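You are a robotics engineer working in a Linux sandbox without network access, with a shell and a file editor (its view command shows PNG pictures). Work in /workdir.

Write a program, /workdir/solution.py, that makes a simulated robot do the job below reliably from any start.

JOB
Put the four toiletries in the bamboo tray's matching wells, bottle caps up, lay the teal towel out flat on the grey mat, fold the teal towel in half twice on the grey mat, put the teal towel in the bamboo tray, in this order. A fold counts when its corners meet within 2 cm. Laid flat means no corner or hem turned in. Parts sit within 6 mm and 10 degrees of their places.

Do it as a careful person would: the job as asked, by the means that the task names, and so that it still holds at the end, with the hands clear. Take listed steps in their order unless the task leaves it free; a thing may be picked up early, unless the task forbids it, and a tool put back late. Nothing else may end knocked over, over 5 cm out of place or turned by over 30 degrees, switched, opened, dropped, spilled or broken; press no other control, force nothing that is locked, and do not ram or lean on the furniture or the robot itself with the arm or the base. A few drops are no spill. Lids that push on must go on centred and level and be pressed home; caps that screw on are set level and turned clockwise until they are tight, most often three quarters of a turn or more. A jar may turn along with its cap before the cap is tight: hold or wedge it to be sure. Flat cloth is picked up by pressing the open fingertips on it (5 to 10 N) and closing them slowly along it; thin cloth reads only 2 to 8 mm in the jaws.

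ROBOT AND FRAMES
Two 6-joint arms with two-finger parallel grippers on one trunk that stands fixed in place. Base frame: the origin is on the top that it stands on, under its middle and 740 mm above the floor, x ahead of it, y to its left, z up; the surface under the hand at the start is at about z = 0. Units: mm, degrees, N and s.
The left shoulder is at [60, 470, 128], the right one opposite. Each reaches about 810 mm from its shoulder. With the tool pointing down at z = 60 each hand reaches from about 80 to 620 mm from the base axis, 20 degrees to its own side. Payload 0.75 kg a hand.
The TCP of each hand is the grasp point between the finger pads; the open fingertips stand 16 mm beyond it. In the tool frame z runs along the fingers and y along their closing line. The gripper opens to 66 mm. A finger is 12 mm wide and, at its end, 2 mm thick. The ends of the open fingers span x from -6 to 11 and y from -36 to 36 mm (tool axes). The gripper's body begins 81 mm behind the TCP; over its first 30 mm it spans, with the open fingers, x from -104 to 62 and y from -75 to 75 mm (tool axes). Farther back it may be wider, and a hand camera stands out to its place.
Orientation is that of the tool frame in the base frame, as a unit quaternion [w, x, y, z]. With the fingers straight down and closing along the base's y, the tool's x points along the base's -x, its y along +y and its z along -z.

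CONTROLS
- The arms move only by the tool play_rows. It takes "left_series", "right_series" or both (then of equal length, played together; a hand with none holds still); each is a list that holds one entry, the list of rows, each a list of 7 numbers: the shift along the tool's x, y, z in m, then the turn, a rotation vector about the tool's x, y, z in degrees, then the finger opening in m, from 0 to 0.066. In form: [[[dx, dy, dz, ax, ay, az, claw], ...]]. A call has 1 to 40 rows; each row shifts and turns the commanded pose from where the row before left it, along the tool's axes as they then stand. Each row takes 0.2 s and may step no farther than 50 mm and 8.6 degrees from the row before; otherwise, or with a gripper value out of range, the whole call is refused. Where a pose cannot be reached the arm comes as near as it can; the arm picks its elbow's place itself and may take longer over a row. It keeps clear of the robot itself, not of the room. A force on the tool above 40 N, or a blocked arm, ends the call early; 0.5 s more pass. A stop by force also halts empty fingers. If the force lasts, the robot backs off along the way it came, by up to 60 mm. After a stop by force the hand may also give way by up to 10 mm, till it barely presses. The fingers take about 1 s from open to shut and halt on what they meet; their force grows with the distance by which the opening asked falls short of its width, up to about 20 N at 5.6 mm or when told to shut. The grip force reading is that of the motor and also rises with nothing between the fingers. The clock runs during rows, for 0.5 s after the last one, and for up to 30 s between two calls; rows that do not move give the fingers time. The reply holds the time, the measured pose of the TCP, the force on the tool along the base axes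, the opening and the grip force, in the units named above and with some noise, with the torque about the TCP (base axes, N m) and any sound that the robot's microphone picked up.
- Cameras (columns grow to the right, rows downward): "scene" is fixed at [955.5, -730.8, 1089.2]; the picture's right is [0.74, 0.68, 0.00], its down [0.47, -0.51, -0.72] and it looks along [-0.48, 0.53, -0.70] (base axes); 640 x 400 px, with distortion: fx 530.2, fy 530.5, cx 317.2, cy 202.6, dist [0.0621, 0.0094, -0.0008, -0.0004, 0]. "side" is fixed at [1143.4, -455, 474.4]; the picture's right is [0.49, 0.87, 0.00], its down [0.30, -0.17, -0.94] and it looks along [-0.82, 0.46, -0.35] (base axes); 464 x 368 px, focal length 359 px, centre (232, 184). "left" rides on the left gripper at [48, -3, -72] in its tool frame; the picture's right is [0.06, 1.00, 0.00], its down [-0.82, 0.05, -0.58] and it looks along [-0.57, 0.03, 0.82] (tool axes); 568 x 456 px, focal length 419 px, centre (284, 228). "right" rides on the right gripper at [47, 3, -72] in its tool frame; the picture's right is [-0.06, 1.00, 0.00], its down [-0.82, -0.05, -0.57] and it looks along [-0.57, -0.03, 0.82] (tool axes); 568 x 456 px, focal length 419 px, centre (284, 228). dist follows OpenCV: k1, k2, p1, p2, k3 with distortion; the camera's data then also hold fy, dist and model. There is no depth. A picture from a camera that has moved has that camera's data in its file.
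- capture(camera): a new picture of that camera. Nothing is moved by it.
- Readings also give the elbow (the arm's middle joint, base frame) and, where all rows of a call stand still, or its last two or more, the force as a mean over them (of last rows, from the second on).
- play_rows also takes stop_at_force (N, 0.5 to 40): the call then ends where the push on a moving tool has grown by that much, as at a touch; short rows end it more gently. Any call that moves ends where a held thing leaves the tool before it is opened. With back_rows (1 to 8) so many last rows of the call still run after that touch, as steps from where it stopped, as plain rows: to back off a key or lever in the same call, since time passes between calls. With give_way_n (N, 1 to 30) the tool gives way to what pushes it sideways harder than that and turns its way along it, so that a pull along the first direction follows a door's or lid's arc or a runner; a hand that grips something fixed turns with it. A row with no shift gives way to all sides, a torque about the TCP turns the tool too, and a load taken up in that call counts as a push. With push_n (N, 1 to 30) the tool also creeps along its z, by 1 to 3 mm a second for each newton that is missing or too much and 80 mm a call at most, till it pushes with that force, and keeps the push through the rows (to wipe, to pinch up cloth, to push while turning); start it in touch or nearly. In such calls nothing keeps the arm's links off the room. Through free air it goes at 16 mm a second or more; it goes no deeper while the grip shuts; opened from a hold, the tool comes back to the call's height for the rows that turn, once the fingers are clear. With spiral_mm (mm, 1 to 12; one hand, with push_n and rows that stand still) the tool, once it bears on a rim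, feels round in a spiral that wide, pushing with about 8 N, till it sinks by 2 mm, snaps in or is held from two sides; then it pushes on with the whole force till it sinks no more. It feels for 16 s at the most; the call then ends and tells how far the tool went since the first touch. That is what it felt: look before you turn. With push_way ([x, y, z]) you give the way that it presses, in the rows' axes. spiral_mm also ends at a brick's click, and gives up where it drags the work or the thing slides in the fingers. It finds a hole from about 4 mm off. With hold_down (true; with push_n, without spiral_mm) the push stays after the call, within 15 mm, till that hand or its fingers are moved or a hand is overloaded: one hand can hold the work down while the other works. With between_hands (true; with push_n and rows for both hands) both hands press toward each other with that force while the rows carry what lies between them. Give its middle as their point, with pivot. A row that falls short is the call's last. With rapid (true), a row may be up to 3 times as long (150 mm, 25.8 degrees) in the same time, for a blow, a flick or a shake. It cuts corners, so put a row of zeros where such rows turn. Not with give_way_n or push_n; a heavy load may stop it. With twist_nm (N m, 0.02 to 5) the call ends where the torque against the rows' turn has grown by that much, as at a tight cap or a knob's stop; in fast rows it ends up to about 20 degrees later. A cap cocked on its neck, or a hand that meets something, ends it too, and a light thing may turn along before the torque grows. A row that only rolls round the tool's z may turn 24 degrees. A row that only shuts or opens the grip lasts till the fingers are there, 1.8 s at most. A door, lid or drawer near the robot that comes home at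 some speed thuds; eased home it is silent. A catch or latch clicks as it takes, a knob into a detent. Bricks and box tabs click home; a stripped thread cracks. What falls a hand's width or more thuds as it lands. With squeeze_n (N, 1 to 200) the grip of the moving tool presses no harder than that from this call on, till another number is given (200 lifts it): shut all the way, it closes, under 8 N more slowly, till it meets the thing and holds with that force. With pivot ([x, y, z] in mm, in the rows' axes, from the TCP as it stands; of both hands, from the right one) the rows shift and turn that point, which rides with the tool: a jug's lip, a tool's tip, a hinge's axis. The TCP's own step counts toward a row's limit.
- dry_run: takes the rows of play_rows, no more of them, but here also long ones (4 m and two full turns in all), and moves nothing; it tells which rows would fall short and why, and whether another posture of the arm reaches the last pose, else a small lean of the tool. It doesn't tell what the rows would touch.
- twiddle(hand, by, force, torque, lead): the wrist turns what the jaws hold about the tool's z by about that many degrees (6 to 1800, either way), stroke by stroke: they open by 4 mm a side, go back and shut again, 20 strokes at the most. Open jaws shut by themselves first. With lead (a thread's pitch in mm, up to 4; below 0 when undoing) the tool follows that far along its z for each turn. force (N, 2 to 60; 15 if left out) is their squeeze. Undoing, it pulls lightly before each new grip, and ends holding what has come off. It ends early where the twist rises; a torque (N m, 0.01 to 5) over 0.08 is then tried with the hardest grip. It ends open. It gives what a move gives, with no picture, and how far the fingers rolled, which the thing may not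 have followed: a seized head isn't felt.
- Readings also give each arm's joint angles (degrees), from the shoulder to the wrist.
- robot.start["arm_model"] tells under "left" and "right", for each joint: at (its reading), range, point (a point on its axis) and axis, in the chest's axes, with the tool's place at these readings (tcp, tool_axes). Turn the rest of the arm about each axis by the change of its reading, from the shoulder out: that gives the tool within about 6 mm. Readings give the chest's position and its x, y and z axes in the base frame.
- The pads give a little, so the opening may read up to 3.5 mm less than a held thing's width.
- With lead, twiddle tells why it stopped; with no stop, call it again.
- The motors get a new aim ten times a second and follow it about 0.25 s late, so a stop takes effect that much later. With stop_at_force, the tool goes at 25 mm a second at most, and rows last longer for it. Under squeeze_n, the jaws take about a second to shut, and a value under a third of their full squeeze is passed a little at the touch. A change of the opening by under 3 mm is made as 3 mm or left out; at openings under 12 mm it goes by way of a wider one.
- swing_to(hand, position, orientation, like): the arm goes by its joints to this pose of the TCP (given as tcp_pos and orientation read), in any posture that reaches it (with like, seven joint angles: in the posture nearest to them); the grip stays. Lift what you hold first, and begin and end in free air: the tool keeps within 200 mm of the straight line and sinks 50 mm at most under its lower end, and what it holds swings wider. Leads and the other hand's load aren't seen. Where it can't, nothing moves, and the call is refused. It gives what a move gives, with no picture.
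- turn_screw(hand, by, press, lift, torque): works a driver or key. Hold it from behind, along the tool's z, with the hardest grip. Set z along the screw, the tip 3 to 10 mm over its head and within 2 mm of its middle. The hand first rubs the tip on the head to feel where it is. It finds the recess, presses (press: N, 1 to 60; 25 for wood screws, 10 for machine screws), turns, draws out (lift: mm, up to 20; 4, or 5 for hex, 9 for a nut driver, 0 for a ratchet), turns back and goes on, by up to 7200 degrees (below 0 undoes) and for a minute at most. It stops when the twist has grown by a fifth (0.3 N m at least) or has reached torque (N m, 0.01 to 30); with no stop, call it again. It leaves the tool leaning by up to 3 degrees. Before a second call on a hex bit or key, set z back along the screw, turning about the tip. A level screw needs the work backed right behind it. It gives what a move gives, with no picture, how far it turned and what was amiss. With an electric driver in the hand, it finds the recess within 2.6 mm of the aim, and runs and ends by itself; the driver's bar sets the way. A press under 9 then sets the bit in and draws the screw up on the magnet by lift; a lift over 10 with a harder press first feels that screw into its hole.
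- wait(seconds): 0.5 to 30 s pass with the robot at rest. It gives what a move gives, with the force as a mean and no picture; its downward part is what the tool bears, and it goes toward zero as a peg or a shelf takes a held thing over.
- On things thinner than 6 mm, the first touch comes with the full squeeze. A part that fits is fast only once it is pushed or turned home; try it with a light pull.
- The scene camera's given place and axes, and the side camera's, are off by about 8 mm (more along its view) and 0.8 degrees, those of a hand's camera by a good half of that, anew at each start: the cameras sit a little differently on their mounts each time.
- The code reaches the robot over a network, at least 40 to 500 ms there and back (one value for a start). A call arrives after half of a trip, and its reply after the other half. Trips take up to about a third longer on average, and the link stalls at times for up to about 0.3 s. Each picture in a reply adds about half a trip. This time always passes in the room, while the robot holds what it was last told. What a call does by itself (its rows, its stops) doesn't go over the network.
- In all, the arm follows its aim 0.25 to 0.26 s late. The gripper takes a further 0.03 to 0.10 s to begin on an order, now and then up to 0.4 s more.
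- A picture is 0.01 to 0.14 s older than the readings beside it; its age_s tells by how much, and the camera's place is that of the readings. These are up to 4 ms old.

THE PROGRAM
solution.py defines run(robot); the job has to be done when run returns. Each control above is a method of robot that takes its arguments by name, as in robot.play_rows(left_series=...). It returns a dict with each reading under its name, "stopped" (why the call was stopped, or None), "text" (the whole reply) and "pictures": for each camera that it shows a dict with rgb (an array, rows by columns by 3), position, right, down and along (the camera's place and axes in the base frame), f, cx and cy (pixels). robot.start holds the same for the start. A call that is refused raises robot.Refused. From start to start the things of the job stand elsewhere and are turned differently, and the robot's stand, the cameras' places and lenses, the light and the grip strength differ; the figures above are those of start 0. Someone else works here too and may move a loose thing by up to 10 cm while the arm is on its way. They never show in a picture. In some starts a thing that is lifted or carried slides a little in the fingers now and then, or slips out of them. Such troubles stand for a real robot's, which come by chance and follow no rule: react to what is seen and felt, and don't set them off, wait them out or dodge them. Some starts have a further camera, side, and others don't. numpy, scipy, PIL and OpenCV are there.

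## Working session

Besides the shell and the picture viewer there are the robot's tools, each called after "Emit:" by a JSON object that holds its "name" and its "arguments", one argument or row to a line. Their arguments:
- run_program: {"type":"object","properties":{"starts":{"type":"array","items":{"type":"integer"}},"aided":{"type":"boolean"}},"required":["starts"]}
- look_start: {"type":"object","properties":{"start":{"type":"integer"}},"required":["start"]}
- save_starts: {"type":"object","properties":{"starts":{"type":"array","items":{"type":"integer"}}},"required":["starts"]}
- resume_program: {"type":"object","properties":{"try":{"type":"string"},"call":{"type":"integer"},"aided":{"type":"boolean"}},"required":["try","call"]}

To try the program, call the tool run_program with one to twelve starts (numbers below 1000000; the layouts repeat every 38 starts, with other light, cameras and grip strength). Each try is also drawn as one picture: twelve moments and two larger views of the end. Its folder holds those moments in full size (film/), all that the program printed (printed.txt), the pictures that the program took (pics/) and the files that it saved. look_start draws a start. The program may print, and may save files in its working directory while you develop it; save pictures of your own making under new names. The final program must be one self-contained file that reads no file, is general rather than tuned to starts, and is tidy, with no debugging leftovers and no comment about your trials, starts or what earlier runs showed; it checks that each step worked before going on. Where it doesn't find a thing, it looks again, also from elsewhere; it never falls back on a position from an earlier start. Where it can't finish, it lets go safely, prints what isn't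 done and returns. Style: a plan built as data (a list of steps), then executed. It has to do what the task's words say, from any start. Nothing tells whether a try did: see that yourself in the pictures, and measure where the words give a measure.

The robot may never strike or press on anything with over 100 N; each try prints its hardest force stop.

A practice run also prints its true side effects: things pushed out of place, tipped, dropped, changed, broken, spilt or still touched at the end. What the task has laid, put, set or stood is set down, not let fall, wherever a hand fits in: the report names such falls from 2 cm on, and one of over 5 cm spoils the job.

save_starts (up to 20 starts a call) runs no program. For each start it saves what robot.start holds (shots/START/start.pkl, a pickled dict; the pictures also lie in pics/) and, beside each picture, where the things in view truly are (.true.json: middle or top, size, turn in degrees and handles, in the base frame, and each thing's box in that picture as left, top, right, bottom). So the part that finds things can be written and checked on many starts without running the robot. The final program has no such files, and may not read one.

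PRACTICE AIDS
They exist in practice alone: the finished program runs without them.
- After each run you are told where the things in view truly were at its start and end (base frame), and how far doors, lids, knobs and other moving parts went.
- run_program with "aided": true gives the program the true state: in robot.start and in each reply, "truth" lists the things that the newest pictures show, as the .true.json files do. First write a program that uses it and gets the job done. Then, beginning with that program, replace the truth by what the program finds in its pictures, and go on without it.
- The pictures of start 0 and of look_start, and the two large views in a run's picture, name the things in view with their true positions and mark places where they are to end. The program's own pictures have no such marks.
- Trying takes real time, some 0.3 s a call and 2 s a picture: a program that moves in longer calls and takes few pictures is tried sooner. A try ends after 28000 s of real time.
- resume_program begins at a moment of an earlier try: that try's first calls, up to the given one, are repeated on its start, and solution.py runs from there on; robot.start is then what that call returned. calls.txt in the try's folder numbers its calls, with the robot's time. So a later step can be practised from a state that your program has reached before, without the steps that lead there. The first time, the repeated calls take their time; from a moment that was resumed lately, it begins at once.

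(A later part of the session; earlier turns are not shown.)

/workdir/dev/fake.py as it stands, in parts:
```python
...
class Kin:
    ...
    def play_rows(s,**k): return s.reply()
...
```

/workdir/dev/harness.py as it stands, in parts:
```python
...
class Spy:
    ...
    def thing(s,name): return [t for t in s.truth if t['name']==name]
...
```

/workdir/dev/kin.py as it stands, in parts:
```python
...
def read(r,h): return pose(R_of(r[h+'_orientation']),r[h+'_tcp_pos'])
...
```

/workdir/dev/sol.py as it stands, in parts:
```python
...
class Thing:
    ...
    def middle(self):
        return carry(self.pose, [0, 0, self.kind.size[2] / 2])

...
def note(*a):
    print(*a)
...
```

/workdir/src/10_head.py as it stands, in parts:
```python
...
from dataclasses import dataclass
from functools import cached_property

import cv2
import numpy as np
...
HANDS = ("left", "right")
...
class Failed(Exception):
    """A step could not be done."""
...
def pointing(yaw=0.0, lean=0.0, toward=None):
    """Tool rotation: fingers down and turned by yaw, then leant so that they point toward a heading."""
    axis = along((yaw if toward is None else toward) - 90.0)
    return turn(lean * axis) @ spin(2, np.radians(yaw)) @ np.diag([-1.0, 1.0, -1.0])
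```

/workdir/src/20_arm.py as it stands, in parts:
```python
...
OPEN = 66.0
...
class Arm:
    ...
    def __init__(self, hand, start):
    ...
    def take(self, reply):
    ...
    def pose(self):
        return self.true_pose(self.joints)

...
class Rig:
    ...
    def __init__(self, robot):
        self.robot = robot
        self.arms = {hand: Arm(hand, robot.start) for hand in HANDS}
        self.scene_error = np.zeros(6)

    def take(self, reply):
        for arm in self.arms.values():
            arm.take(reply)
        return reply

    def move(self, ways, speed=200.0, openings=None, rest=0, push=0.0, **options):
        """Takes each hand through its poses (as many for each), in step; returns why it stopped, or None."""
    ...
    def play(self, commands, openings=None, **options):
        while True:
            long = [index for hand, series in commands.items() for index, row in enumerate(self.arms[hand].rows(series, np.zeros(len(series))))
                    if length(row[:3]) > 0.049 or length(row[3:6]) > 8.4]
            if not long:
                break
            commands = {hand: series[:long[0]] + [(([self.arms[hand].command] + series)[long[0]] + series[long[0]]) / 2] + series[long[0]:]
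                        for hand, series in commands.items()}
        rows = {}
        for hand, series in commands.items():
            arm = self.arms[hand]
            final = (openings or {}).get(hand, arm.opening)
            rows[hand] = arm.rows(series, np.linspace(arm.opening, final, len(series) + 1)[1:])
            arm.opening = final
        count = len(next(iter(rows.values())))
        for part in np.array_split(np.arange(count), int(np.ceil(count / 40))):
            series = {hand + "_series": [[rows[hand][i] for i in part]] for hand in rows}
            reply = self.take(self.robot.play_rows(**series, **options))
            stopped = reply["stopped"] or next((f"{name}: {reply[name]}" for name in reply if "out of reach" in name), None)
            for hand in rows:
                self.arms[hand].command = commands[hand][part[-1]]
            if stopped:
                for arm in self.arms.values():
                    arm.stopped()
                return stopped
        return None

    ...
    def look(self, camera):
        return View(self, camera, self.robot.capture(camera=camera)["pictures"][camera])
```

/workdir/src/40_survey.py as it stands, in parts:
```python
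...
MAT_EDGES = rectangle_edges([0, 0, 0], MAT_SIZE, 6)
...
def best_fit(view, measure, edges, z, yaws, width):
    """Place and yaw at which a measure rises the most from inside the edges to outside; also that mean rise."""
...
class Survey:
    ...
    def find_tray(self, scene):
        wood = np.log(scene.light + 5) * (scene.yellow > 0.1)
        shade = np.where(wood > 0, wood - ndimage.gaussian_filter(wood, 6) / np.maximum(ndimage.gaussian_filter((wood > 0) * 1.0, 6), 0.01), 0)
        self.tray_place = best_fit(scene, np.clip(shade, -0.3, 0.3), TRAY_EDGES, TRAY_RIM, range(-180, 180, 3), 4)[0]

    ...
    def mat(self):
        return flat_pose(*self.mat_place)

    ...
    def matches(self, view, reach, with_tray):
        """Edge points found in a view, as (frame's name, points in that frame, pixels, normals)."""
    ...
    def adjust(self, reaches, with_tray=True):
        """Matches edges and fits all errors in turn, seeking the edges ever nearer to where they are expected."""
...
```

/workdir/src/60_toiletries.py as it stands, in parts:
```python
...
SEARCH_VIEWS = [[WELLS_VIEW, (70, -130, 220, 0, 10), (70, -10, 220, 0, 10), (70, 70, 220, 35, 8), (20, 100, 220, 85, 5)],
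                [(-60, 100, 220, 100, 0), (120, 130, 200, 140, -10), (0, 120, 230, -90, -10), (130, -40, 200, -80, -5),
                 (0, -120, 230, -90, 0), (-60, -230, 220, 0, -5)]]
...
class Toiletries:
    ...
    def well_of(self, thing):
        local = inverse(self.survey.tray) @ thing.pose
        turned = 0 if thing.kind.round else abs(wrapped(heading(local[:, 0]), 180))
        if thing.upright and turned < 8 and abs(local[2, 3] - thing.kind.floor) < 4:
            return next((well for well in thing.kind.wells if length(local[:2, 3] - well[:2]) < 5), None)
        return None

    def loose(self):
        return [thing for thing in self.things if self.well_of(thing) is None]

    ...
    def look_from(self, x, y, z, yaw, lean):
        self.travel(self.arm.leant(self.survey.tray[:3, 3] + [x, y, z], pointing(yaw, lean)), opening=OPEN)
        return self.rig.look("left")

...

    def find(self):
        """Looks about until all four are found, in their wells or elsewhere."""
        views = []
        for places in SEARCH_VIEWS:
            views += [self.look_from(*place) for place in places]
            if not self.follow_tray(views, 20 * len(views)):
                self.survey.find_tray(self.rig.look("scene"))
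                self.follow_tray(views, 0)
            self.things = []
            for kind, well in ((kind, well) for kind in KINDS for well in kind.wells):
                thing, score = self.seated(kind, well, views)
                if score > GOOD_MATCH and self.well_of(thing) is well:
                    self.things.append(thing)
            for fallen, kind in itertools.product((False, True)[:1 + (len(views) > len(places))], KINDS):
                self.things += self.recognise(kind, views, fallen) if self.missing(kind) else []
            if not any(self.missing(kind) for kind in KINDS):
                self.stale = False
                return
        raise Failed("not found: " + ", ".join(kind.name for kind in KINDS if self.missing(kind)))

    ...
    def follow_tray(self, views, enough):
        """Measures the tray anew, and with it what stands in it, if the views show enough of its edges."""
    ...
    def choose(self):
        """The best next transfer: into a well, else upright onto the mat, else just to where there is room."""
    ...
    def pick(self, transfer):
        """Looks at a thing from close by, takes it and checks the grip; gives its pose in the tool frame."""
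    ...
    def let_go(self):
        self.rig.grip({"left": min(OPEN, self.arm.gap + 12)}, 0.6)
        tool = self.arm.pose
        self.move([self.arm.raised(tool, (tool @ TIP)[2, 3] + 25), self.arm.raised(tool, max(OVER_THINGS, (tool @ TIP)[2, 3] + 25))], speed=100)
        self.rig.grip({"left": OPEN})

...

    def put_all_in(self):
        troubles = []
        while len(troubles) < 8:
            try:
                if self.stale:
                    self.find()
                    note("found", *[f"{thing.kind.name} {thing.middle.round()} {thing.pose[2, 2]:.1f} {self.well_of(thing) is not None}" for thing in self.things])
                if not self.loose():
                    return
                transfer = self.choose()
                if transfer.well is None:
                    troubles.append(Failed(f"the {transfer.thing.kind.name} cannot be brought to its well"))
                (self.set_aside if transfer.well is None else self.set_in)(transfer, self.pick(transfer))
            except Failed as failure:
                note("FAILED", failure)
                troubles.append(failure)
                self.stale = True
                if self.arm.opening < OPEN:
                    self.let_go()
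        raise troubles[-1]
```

View /workdir/view/b.png

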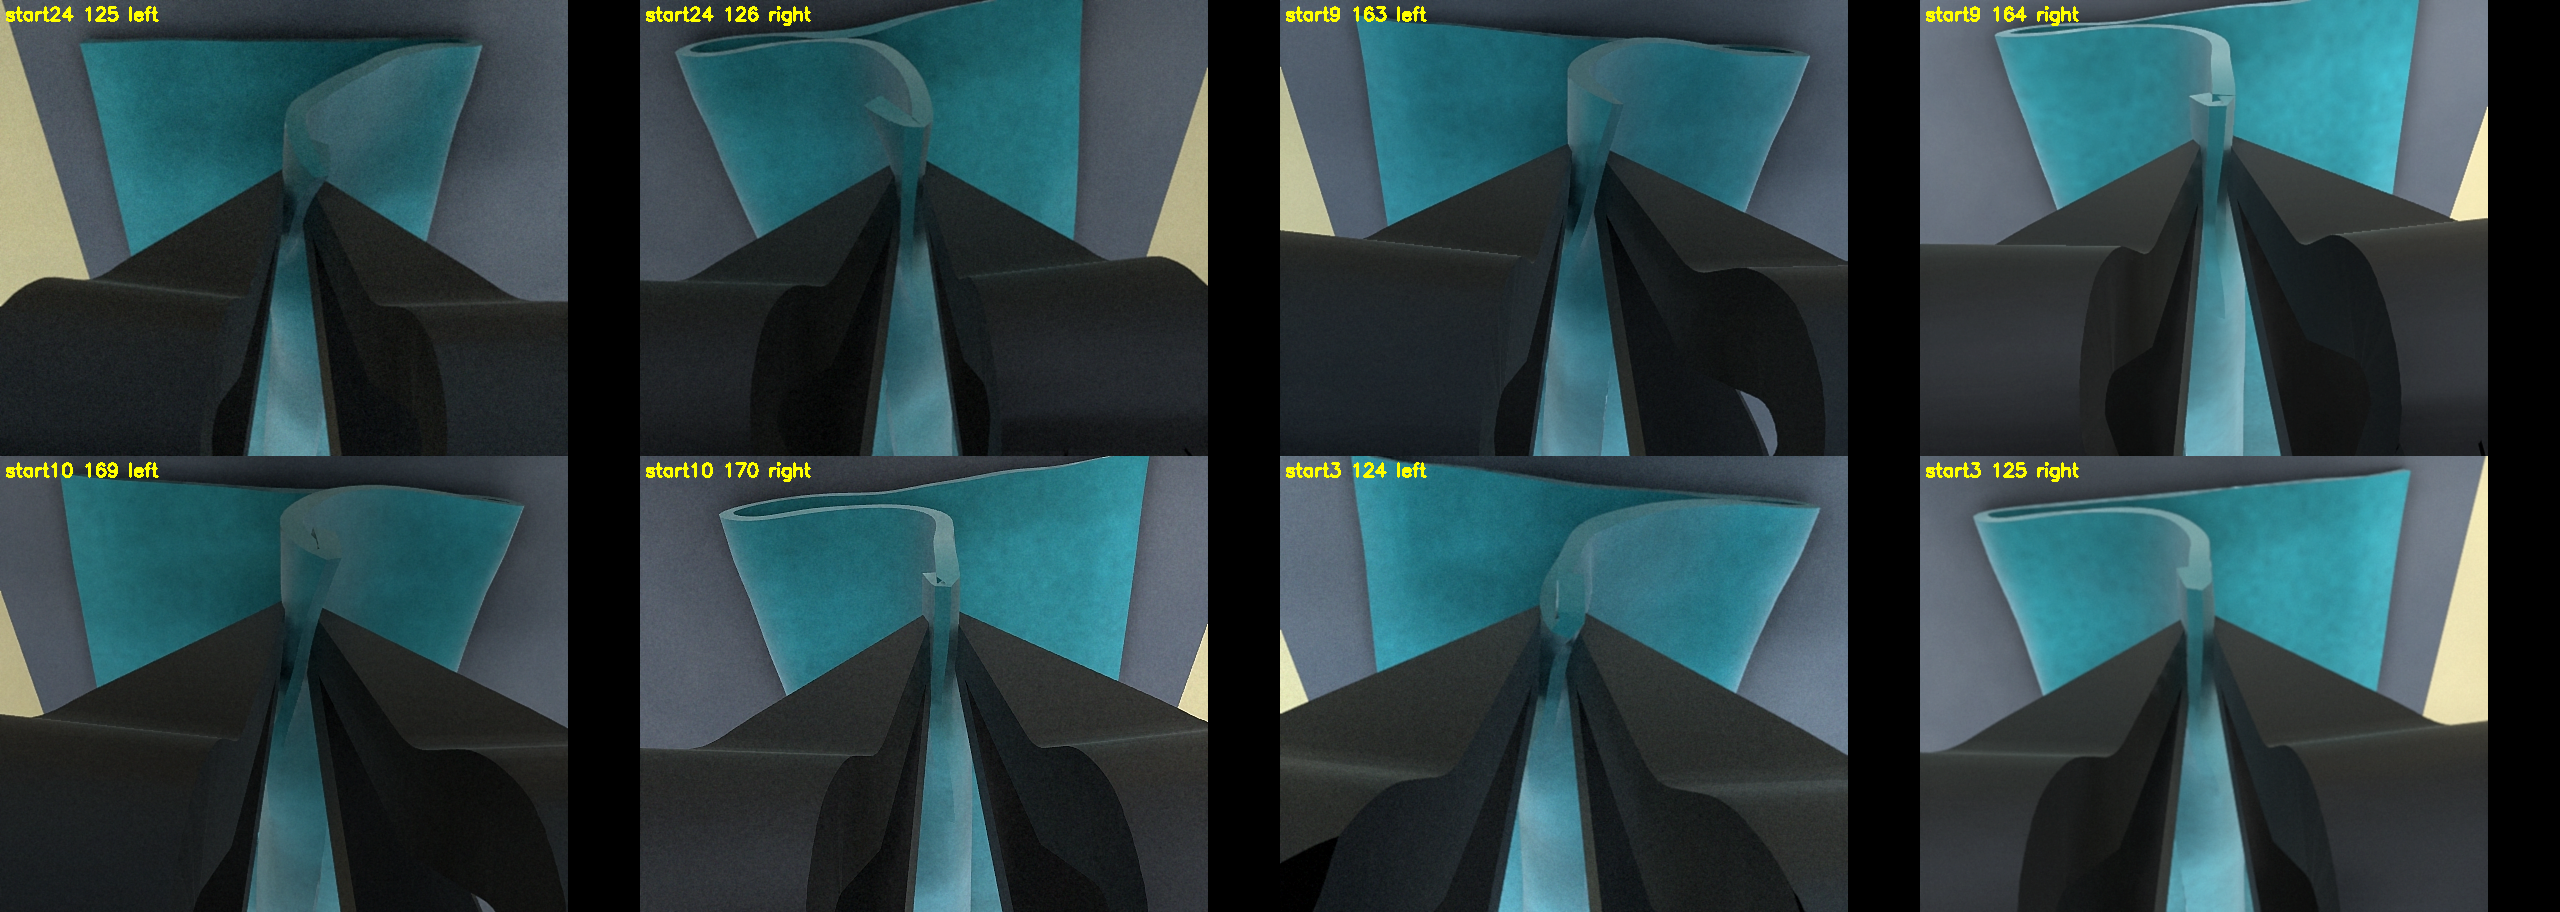

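```bash
cd /workdir && cat src/40_survey.py; sed -n 1,98p src/50_things.py | grep -n "def \|^[A-Z]" ; cat dev/build.py; sed -n 1,40p dev/chk_towel.py
```

```text
# ---------------------------------------------------------------- the mat, the tray and the arms' errors

MAT_SIZE = np.array([340.0, 470.0])
TRAY_HALF, TRAY_RIM, TRAY_FLOOR = 135.0, 24.0, 6.0
TOWEL_BAY, TOWEL_BAY_SIZE = np.array([0.0, 31.0, TRAY_RIM]), (258.0, 196.0)
BOTTLE_WELLS = [np.array([-102.5, -101.4, TRAY_RIM]), np.array([-45.2, -101.4, TRAY_RIM])]
CARTON_WELL = np.array([8.7, -101.3, TRAY_RIM])
SOAP_WELL = np.array([84.0, -101.5, TRAY_RIM])
MAT_EDGES = rectangle_edges([0, 0, 0], MAT_SIZE, 6)
TRAY_EDGES = (circle_edges(BOTTLE_WELLS[0], 17) + circle_edges(BOTTLE_WELLS[1], 17) + rectangle_edges(CARTON_WELL, (23, 43), 4)
              + rectangle_edges(SOAP_WELL, (67, 50), 5) + rectangle_edges(TOWEL_BAY, TOWEL_BAY_SIZE, 8))
CLOSE_TRAY_EDGES = (circle_edges(BOTTLE_WELLS[0], 17, 48) + circle_edges(BOTTLE_WELLS[1], 17, 48) + rectangle_edges(CARTON_WELL, (23, 43), 2)
                    + rectangle_edges(SOAP_WELL, (67, 50), 3) + rectangle_edges(TOWEL_BAY, TOWEL_BAY_SIZE, 5))
FINGER_EDGES = (straight_edge([0.5, 33, 16], [8, 33, 16], [0, 0, 1], 1.2) + straight_edge([-1.8, 33, 14], [-6.7, 33, -16], [-1, 0, 0], 3)
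                + straight_edge([0.5, -33, 16], [8, -33, 16], [0, 0, 1], 1.2) + straight_edge([-1.8, -33, 14], [-6.7, -33, -16], [-1, 0, 0], 3))
ARM_SPREAD = np.array([1.5, 1, 1, 3, 2, 2] + [3, 3, 3, 0.5, 0.5, 0.5] + [4, 4, 2, 0.3, 0.3, 0.3])
SCENE_SPREAD = np.array([8, 8, 12, 0.8, 0.8, 0.8])
TABLE_AREA = (100, -800), (800, 800)


def mat_border(inner, outer):
    return (outer.yellow - inner.yellow > 0.22) & (inner.red > -0.3) & (inner.light > 0.3 * outer.light) & (outer.light > 1.2 * inner.light)


def well_border(inner, outer):
    return (outer.yellow > 0.1) & (inner.yellow > 0.05) & (outer.light > 1.15 * inner.light)


def finger_border(inner, outer):
    return (inner.light < 60) & (outer.light > 1.6 * inner.light + 5)


def best_fit(view, measure, edges, z, yaws, width):
    """Place and yaw at which a measure rises the most from inside the edges to outside; also that mean rise."""
    step = 3.0
    top = view.top_view(measure, *TABLE_AREA, step, z)
    top = np.nan_to_num(top, nan=np.nanmedian(top)).astype(np.float32)
    half = int(length(edges.points[:, :2]).max() / step) + 5
    best = (-np.inf, None)
    for yaw in yaws:
        turned = edges.moved(flat_pose(0, 0, yaw))
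        pattern = np.zeros((2 * half + 1, 2 * half + 1), np.float32)
        for sign in (-1, 1):
            cells = ((turned.points + sign * width * turned.outward)[:, :2] / step).round().astype(int) + half
            np.add.at(pattern, tuple(cells.T), sign / len(cells))
        score = cv2.filter2D(top, -1, pattern, borderType=cv2.BORDER_REPLICATE)
        cell = np.unravel_index(score.argmax(), score.shape)
        best = max(best, (score[cell], [*(TABLE_AREA[0] + step * np.array(cell)), yaw]), key=lambda pair: pair[0])
    return np.array(best[1], float), best[0]


class Survey:
    """Finds the mat and the tray and, from their edges in all pictures together, the errors of arms and cameras."""

    def __init__(self, rig, scene):
        self.rig, self.views = rig, [scene]
        self.mat_place = best_fit(scene, np.clip(scene.yellow, -0.15, 0.25), MAT_EDGES, 0, range(-20, 21, 2), 7)[0]
        self.tray_place = np.zeros(3)
        self.adjust([8, 5, 3], with_tray=False)

    def find_tray(self, scene):
        wood = np.log(scene.light + 5) * (scene.yellow > 0.1)
        shade = np.where(wood > 0, wood - ndimage.gaussian_filter(wood, 6) / np.maximum(ndimage.gaussian_filter((wood > 0) * 1.0, 6), 0.01), 0)
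        self.tray_place = best_fit(scene, np.clip(shade, -0.3, 0.3), TRAY_EDGES, TRAY_RIM, range(-180, 180, 3), 4)[0]

    @property
    def mat(self):
        return flat_pose(*self.mat_place)

    @property
    def tray(self):
        return flat_pose(*self.tray_place)

    def matches(self, view, reach, with_tray):
        """Edge points found in a view, as (frame's name, points in that frame, pixels, normals)."""
        camera, hidden = view.pose, view.fingers
        found = []
        for name, edges, frame, test in [("mat", MAT_EDGES, self.mat, mat_border), ("tray", TRAY_EDGES, self.tray, well_border)][:1 + with_tray]:
            index, pixels, normals = view.find_edges(edges.moved(frame), camera, reach, test, hidden)
            found.append((name, edges.points[index], pixels, normals))
        if view.arm and view.gap > OPEN - 0.5:
            index, pixels, normals = view.find_edges(FINGER_EDGES, view.arm.mount(), 1.5 * reach, finger_border)
            found.append(("fingers", FINGER_EDGES.points[index], pixels, normals))
        return found

    def adjust(self, reaches, with_tray=True):
        """Matches edges and fits all errors in turn, seeking the edges ever nearer to where they are expected."""
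        arms = self.rig.arms
        spread = np.r_[ARM_SPREAD, ARM_SPREAD, SCENE_SPREAD, np.full(6, 1e3)]
        for reach in reaches:
            matched = [(view, self.matches(view, reach if view.arm else min(reach, 3 if self.views[1:] else 8), with_tray)) for view in self.views]

            def misfits(values):
                errors = {"left": values[:18], "right": values[18:36], "scene": values[36:42]}
                frames = {"mat": flat_pose(*values[42:45]), "tray": flat_pose(*values[45:])}
                result = []
                for view, found in matched:
                    camera = view.pose_with(errors[view.camera])
                    for name, points, pixels, normals in found:
                        if name == "fingers":
                            shown = view.project(points, view.arm.mount(errors[view.camera]))
                        else:
                            shown = view.project(carry(frames[name], points), camera)
                        result.append(np.sum((shown - pixels) * normals, axis=1))
                return np.concatenate(result)

            values = np.r_[arms["left"].errors, arms["right"].errors, self.rig.scene_error, self.mat_place, self.tray_place]
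            middle = np.r_[np.zeros(42), values[42:]]
            values, self.misfit, self.info = robust_fit(misfits, values, middle, spread, max(0.6, reach / 5))
            arms["left"].errors, arms["right"].errors, self.rig.scene_error, self.mat_place, self.tray_place = np.split(values, [18, 36, 42, 45])


def robust_fit(misfits, values, middle, spread, scale, rounds=2):
    """Gauss-Newton fit that discounts misfits beyond scale and holds the values near their middle."""
    for _ in range(rounds):
        base = misfits(values)
        slopes = np.column_stack([(misfits(values + 0.01 * axis) - base) / 0.01 for axis in np.eye(len(values))])
        step = np.zeros(len(values))
        for _ in range(8):
            weights = 1 / (1 + ((base + slopes @ step) / scale) ** 2) / (2 * scale) ** 2
            information = slopes.T @ (slopes * weights[:, None]) + np.diag(spread ** -2.0)
            step = -np.linalg.solve(information, slopes.T @ (weights * base) + (values - middle) / spread ** 2)
        values = values + step
    return values, misfits(values), information



# Where the hands look from: x and y from the mat's middle, height, yaw and lean.
HIGH_VIEWS = [{"left": (-120, 270, 280, -20, -15), "right": (-90, -170, 290, -45, -25)},
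              {"left": (-60, 340, 220, 60, -25), "right": (-60, -60, 220, 80, 10)}]
LOW_VIEWS = [{"left": (30, 230, 150, 90, 10), "right": (50, -240, 140, 90, 10)},
             {"left": (-170, 220, 140, 45, 10), "right": (-170, -140, 140, 90, -35)},
             {"left": (-170, 340, 140, -45, -35), "right": (-170, 40, 130, 45, 10)},
             {"left": (-60, 230, 140, -45, -15), "right": (-170, -140, 130, 0, 10)},
             {"left": (-170, 140, 130, -90, 10), "right": (-60, -160, 130, -45, 10)}]


def survey_table(rig):
    """Looks at the mat and the tray from many sides, first from high up, and fits all errors to what is seen."""
    survey = Survey(rig, View(rig, "scene", rig.robot.start["pictures"]["scene"]))
    for views, reaches in ((HIGH_VIEWS, [60, 30, 15]), (LOW_VIEWS, [30, 15])):
        for both in views:
            rig.move({hand: pose(pointing(yaw, lean), survey.mat[:3, 3] + [x, y, z]) for hand, (x, y, z, yaw, lean) in both.items()}, rest=1)
            survey.views += [rig.look(hand) for hand in HANDS]
        survey.adjust(reaches, with_tray=False)
        survey.find_tray(survey.views[0])
        survey.adjust([10, 5, 3, 3])
    return survey
5:def rounded_box(size, radius):
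12:def rings(*profile):
30:SOAP = Kind("soap", (62.0, 46.0, 22.0), [(rounded_box((62, 46, 22), 2.5), ["pink"])], ("pink", 18.0), [SOAP_WELL], 16.0, 11.0, (0, 180))
31:CARTON = Kind("toothpaste", (20.0, 40.0, 75.0), [(rounded_box((20, 40, 0.2), 0.1) + UP * 74.8, ["white"]),
34:BOTTLE = Kind("shampoo", (30.0, 30.0, 78.0), [(rings((9.6, 62.5), (9.6, 77.2), (8.8, 78)), ["white"]),
37:KINDS = (BOTTLE, SOAP, CARTON)
38:WALL_BEYOND_TRAY = 285.0
39:FINGER_ROOM = 9.0
40:FINGER_POINTS = np.array([piece[i] + share * (piece[j] - piece[i]) for piece in FINGER_PIECES for share in np.linspace(0, 1, 6)
42:BODY_POINTS = np.concatenate(BODY_PIECES)
45:def hand_points(opening):
57:    def middle(self):
61:    def upright(self):
64:    def resting(self, level=0.0):
69:    def outline(self):
77:    def distance(self, points):
84:    def width(self, tool):
90:def clearance(points, things, tray):
import glob,re
def source(notes=True):
    s=''.join(open(f).read() for f in sorted(glob.glob('/workdir/src/*.py'))).rstrip('\n')+'\n'
    return s if notes else re.sub(r'(?m)^ *note\(.*\n','',s)
if __name__=='__main__':
    import sys
    s=source(False)
    if len(sys.argv)>1:
        s=source()+'\n\n'+open('/workdir/dev/harness.py').read()+'\n'+open(sys.argv[1]).read()
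    open('/workdir/solution.py','w').write(s); open('/workdir/dev/sol.py','w').write(source()+'\n\ndef note(*a):\n    print(*a)\ndef truth_now(o):\n    return 0\ndef truth_note(o):\n    return 0\n')
    compile(s,'solution.py','exec')
import sys,time; sys.path.insert(0,'/workdir/dev')
from off import *
def towel_of(t):
    x=[x for x in t or [] if 'towel' in x['name']]; return x[0] if x else None
def groups(run,first=0):
    out=[]
    for v in views_of(run,first):
        if out and v[0]-out[-1][-1][0]<=2 and np.allclose(v[1].rig.arms['left'].joints,out[-1][-1][1].rig.arms['left'].joints) and np.allclose(v[1].rig.arms['right'].joints,out[-1][-1][1].rig.arms['right'].joints): out[-1].append(v)
        else: out.append([v])
    return out
LO,HI=np.array([100,-620]),np.array([680,520])
def top(views,o=None,t=None,txt='',lo=LO,hi=HI,step=2.0,z=2):
    ims=[]
    for v in views:
        ims.append(np.stack([v.top_view(np.where(v.fingers,np.nan,v.rgb[...,k]),lo,hi,step,z) for k in range(3)],-1))
    im=ims[0]
    for m in ims[1:]: im=np.where(np.isnan(im),m,im)
    im=np.ascontiguousarray(np.clip(np.nan_to_num(im)*1.3,0,255).astype(np.uint8)[::-1,::-1])
    def px(p): return (int(round(im.shape[1]-1-(p[1]-lo[1])/step)),int(round(im.shape[0]-1-(p[0]-lo[0])/step)))
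    if o is not None:
        for p,s in zip(o.points,o.seen): cv2.circle(im,px(p),0,(255,255,0) if s else (255,0,255),-1)
        for c in o.corners():
            cv2.line(im,px(c.point),px(c.point+37*c.inward),(255,255,255) if c.square else (255,128,0),1)
    if t:
        for k,p in enumerate(t['own_corners']): cv2.circle(im,px(p),2,(255,0,0),-1); cv2.putText(im,str(k),px(p),0,0.45,(255,60,60),1)
    return label(im,txt)
if __name__=='__main__':
    ims=[]
    for run in sys.argv[1:]:
        for G in groups(run):
            if not any(v[1].camera=='scene' for v in G): continue
            vs=sorted([v[1] for v in G],key=lambda v:v.camera!='scene'); t=[towel_of(v[2]) for v in G if towel_of(v[2])]; t=t[0] if t else None
            if not t or t['top_z']>90: continue
            t0=time.time(); o=Outline(vs); q,fl=o.quad()
            print(run,G[0][0],len(vs),'open',t['lies_open'],'area',round(o.open,3),'stray',round(fl,1),[(round(c.angle),round(c.blunt,1),round(min(length(np.array(t['own_corners'])[:,:2]-c.point[:2])))) for c in q],round(time.time()-t0,2))
            ims.append(top(vs,o,t,f'{run[:3]} {G[0][0]}',hi=np.array([640,300])))
    save('/workdir/view/a.png',mont(ims[:15],3,1.0))
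```

```bash
cd /workdir && grep -h "follow" runs/024_start{1,25,28,41,42,47}/dbg.txt | awk '{print $NF}' | tr '\n' ' '; cp -r src src_029; python3 - <<'E'
p='src/10_head.py'; s=open(p).read()
s=s.replace("from functools import cached_property\n","from functools import cached_property\nfrom typing import Callable\n"); open(p,'w').write(s)

p='src/20_arm.py'; s=open(p).read()
s=s.replace('''            reply = self.take(self.robot.play_rows(**series, **options))
''','''            try:
                reply = self.take(self.robot.play_rows(**series, **options))
            except self.robot.Refused as refusal:
                raise Failed(f"a move was refused: {refusal}") from refusal
''')
open(p,'w').write(s)

p='src/40_survey.py'; s=open(p).read()
s=s[:s.index("\n\n\n# Where the hands look from")].rstrip('\n')+'\n'
s=s.replace('''TABLE_AREA = (100, -800), (800, 800)
''','''TABLE_AREA = (100, -800), (800, 800)

# Where the hands look from: x and y from the mat's middle, height, yaw and lean.
HIGH_VIEWS = [{"left": (-120, 270, 280, -20, -15), "right": (-90, -170, 290, -45, -25)},
              {"left": (-60, 340, 220, 60, -25), "right": (-60, -60, 220, 80, 10)}]
LOW_VIEWS = [{"left": (30, 230, 150, 90, 10), "right": (50, -240, 140, 90, 10)},
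             {"left": (-170, 220, 140, 45, 10), "right": (-170, -140, 140, 90, -35)},
             {"left": (-170, 340, 140, -45, -35), "right": (-170, 40, 130, 45, 10)},
             {"left": (-60, 230, 140, -45, -15), "right": (-170, -140, 130, 0, 10)},
             {"left": (-170, 140, 130, -90, 10), "right": (-60, -160, 130, -45, 10)}]
ASIDE = {"right": (-90, -300, 250, 0, 0)}
''')
old=s[s.index("    def __init__(self, rig, scene):"):s.index("    def find_tray(self, scene):")]
s=s.replace(old,'''    def __init__(self, rig):
        self.rig, self.views = rig, []
        self.mat_place, self.tray_place = np.zeros((2, 3))

    def measure(self):
        """Looks at the mat and the tray from many sides, first from high up, and fits all errors to what is seen."""
        scene = self.rig.look("scene")
        self.views = [scene]
        self.mat_place = best_fit(scene, np.clip(scene.yellow, -0.15, 0.25), MAT_EDGES, 0, range(-20, 21, 2), 7)[0]
        self.adjust([8, 5, 3], with_tray=False)
        for views, reaches in ((HIGH_VIEWS, [60, 30, 15]), (LOW_VIEWS, [30, 15])):
            for places in views:
                self.go_to(places)
                self.views += [self.rig.look(hand) for hand in HANDS]
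            self.adjust(reaches, with_tray=False)
            self.find_tray(scene)
            self.adjust([10, 5, 3, 3])
        self.go_to(ASIDE)

    def go_to(self, places):
        self.rig.move({hand: pose(pointing(yaw, lean), self.mat[:3, 3] + [x, y, z]) for hand, (x, y, z, yaw, lean) in places.items()}, rest=1)

    def is_sound(self):
        """Whether each hand has seen the mat's edges, and the left one the tray's, just where the fit puts them."""
        counts = {("left", "mat"): 0, ("right", "mat"): 0, ("left", "tray"): 0}
        for view in self.views:
            for name, points, _, _ in self.matches(view, 2, True):
                if (view.camera, name) in counts:
                    counts[view.camera, name] += len(points)
        note("sound", counts)
        return min(counts.values()) > 60

''')
open(p,'w').write(s)

p='src/60_toiletries.py'; s=open(p).read()
s=s.replace('''    def find(self):
        """Looks about until all four are found, in their wells or elsewhere."""
        views = []
        for places in SEARCH_VIEWS:
            views += [self.look_from(*place) for place in places]
            if not self.follow_tray(views, 20 * len(views)):
                self.survey.find_tray(self.rig.look("scene"))
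                self.follow_tray(views, 0)
''','''    def look_round(self, places, views=()):
        """Adds the views from some places to others, and measures the tray anew."""
        views = [*views, *(self.look_from(*place) for place in places)]
        if not self.follow_tray(views, 20 * len(views)):
            self.survey.find_tray(self.rig.look("scene"))
            self.follow_tray(views, 0)
        return views

    def find(self):
        """Looks about until all four are found, in their wells or elsewhere."""
        views = []
        for places in SEARCH_VIEWS:
            views = self.look_round(places, views)
''')
s=s[:s.index("    def put_all_in(self):")]+'''    # ------------------------------------------------------------ steps of the plan

    def move_one(self):
        """Puts a thing in its well, or else sets it down where it can be gripped better."""
        transfer = self.choose()
        (self.set_aside if transfer.well is None else self.set_in)(transfer, self.pick(transfer))

    def are_in(self):
        if self.stale:
            self.find()
            note("found", *[f"{thing.kind.name} {thing.middle.round()} {thing.pose[2, 2]:.1f} {self.well_of(thing) is not None}" for thing in self.things])
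        return not self.loose()

    def are_still_in(self):
        self.stale = True
        return self.are_in()

    def release(self):
        self.stale = True
        if self.arm.opening < OPEN:
            self.let_go()
'''
open(p,'w').write(s)
E
sed -n '/def choose/,/def carry_to/p' src/60_toiletries.py
```

```text
599 230 127 24 30 270 607 1467 241 15 117 44 589 24 179 118 37 597 22 168 130 30 605 253 197 24 38 602 594 23 73 49 44     def choose(self):
        """The best next transfer: into a well, else upright onto the mat, else just to where there is room."""
        for ways in (self.into_well, self.stood_up, self.moved_aside):
            best = min((transfer for thing in self.loose() for transfer in ways(thing)), key=lambda transfer: transfer.cost, default=None)
            if best:
                note("choose", ways.__name__, best.thing.kind.name, (self.grasp_pose(best) @ TIP)[:3, 3], self.grasp_pose(best)[:3, 2], round(best.cost))
                return best
        raise Failed("the hand finds no hold on the " + self.loose()[0].kind.name)

    # ------------------------------------------------------------ taking and setting down

    def grasp_pose(self, transfer):
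        wanted = transfer.thing.pose @ transfer.grasp
        return self.arm.leant((wanted @ TIP)[:3, 3], wanted[:3, :3], most=12)

    def pick(self, transfer):
        """Looks at a thing from close by, takes it and checks the grip; gives its pose in the tool frame."""
        arm, thing = self.arm, transfer.thing
        above = arm.raised(self.grasp_pose(transfer), OVER_THINGS + max(0, thing.pose[2, 3] - 10))
        back = arm.raised(shifted(above, 25 * unit(at_height(above[:3, 0], 0))), (above @ TIP)[2, 3])
        self.travel(back if clearance(carry(back, hand_points(OPEN)), self.others(thing), self.survey.tray) > 12 else above, opening=OPEN)
        view = self.rig.look("left")
        if view.inside(view.project(thing.middle), 10):
            turns = range(-12, 13, 4) if thing.upright and not thing.kind.round else [0]
            seen, score = locate(thing.kind, [thing.pose @ flat_pose(0, 0, yaw) for yaw in turns], 9, [view], self.others(thing), width=4.0)
            note("close", thing.kind.name, seen.middle - thing.middle, score)
            if score < GOOD_MATCH:
                raise Failed(f"the {thing.kind.name} is no longer where it was seen")
            thing.pose = seen.pose if thing.upright else shifted(thing.pose, at_height(seen.middle - thing.middle, 0))
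        tool, top = self.grasp_pose(transfer), carry(thing.pose, thing.outline())[:, 2].max()
        self.move([above, arm.raised(tool, top + 18)], speed=120, openings={"left": transfer.opening})
        self.move(arm.raised(tool, (tool @ TIP)[2, 3] + 8), speed=55)
        self.move(tool, speed=30)
        note("at", arm.pose[:3, 3] - tool[:3, 3])
        self.rig.grip({"left": 0}, 0.6)
        note("grip", arm.gap, thing.width(tool))
        if not min(thing.kind.size) - 4.5 < arm.gap < thing.width(thing.pose @ transfer.grasp) + (1.5 if thing.upright else 6):
            raise Failed(f"the fingers did not close on the {thing.kind.name}")
        held = inverse(arm.pose) @ thing.pose
        held = pose(turn(np.degrees(np.cross(held[:3, :3] @ transfer.grasp[:3, 1], [0, 1, 0]))), np.zeros(3)) @ held
        held[1, 3] -= Thing(thing.kind, held).middle[1]
        thing.pose = arm.pose @ held
        return held

    def measure_hold(self, thing, held, view):
        """The thing's pose in the tool frame as the hand's camera shows it, even if it has slid or turned in the fingers."""
        tool, kind = self.arm.pose, thing.kind
        if self.arm.gap < min(kind.size) - 6:
            raise Failed(f"the {kind.name} has slipped out of the fingers")
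        spread = [3, 1, 3, 0.7, 4, 0.7]
        frame, score = refine(kind, tool @ held, tool[:3, :3], spread, [view], reaches=(10, 5, 3, 2))
        for angles, enough, lead in (([0], 0.88, 0.03), (range(-36, 37, 4), 0.72, 0.15)):
            if score < enough:
                tipped = [tool @ nudge([0, 0, 0, 0, angle, 0]) @ held for angle in angles]
                guesses = search(kind, tipped, tool[:3, :3].T[[0, 2]], 22, [view], 6.0)[:3]
                other = max((refine(kind, guess, tool[:3, :3], spread, [view], reaches=(10, 5, 3, 2)) for guess in guesses), key=lambda pair: pair[1])
                frame, score = other if other[1] > score + lead else (frame, score)
        note("hold", (inverse(tool) @ frame)[:3, 3] - held[:3, 3], turn_of((inverse(tool) @ frame @ inverse(held))[:3, :3]), score)
        thing.pose = frame if score > 0.45 else tool @ held
        return inverse(tool) @ thing.pose

    def carry_to(self, transfer, held, height):
```

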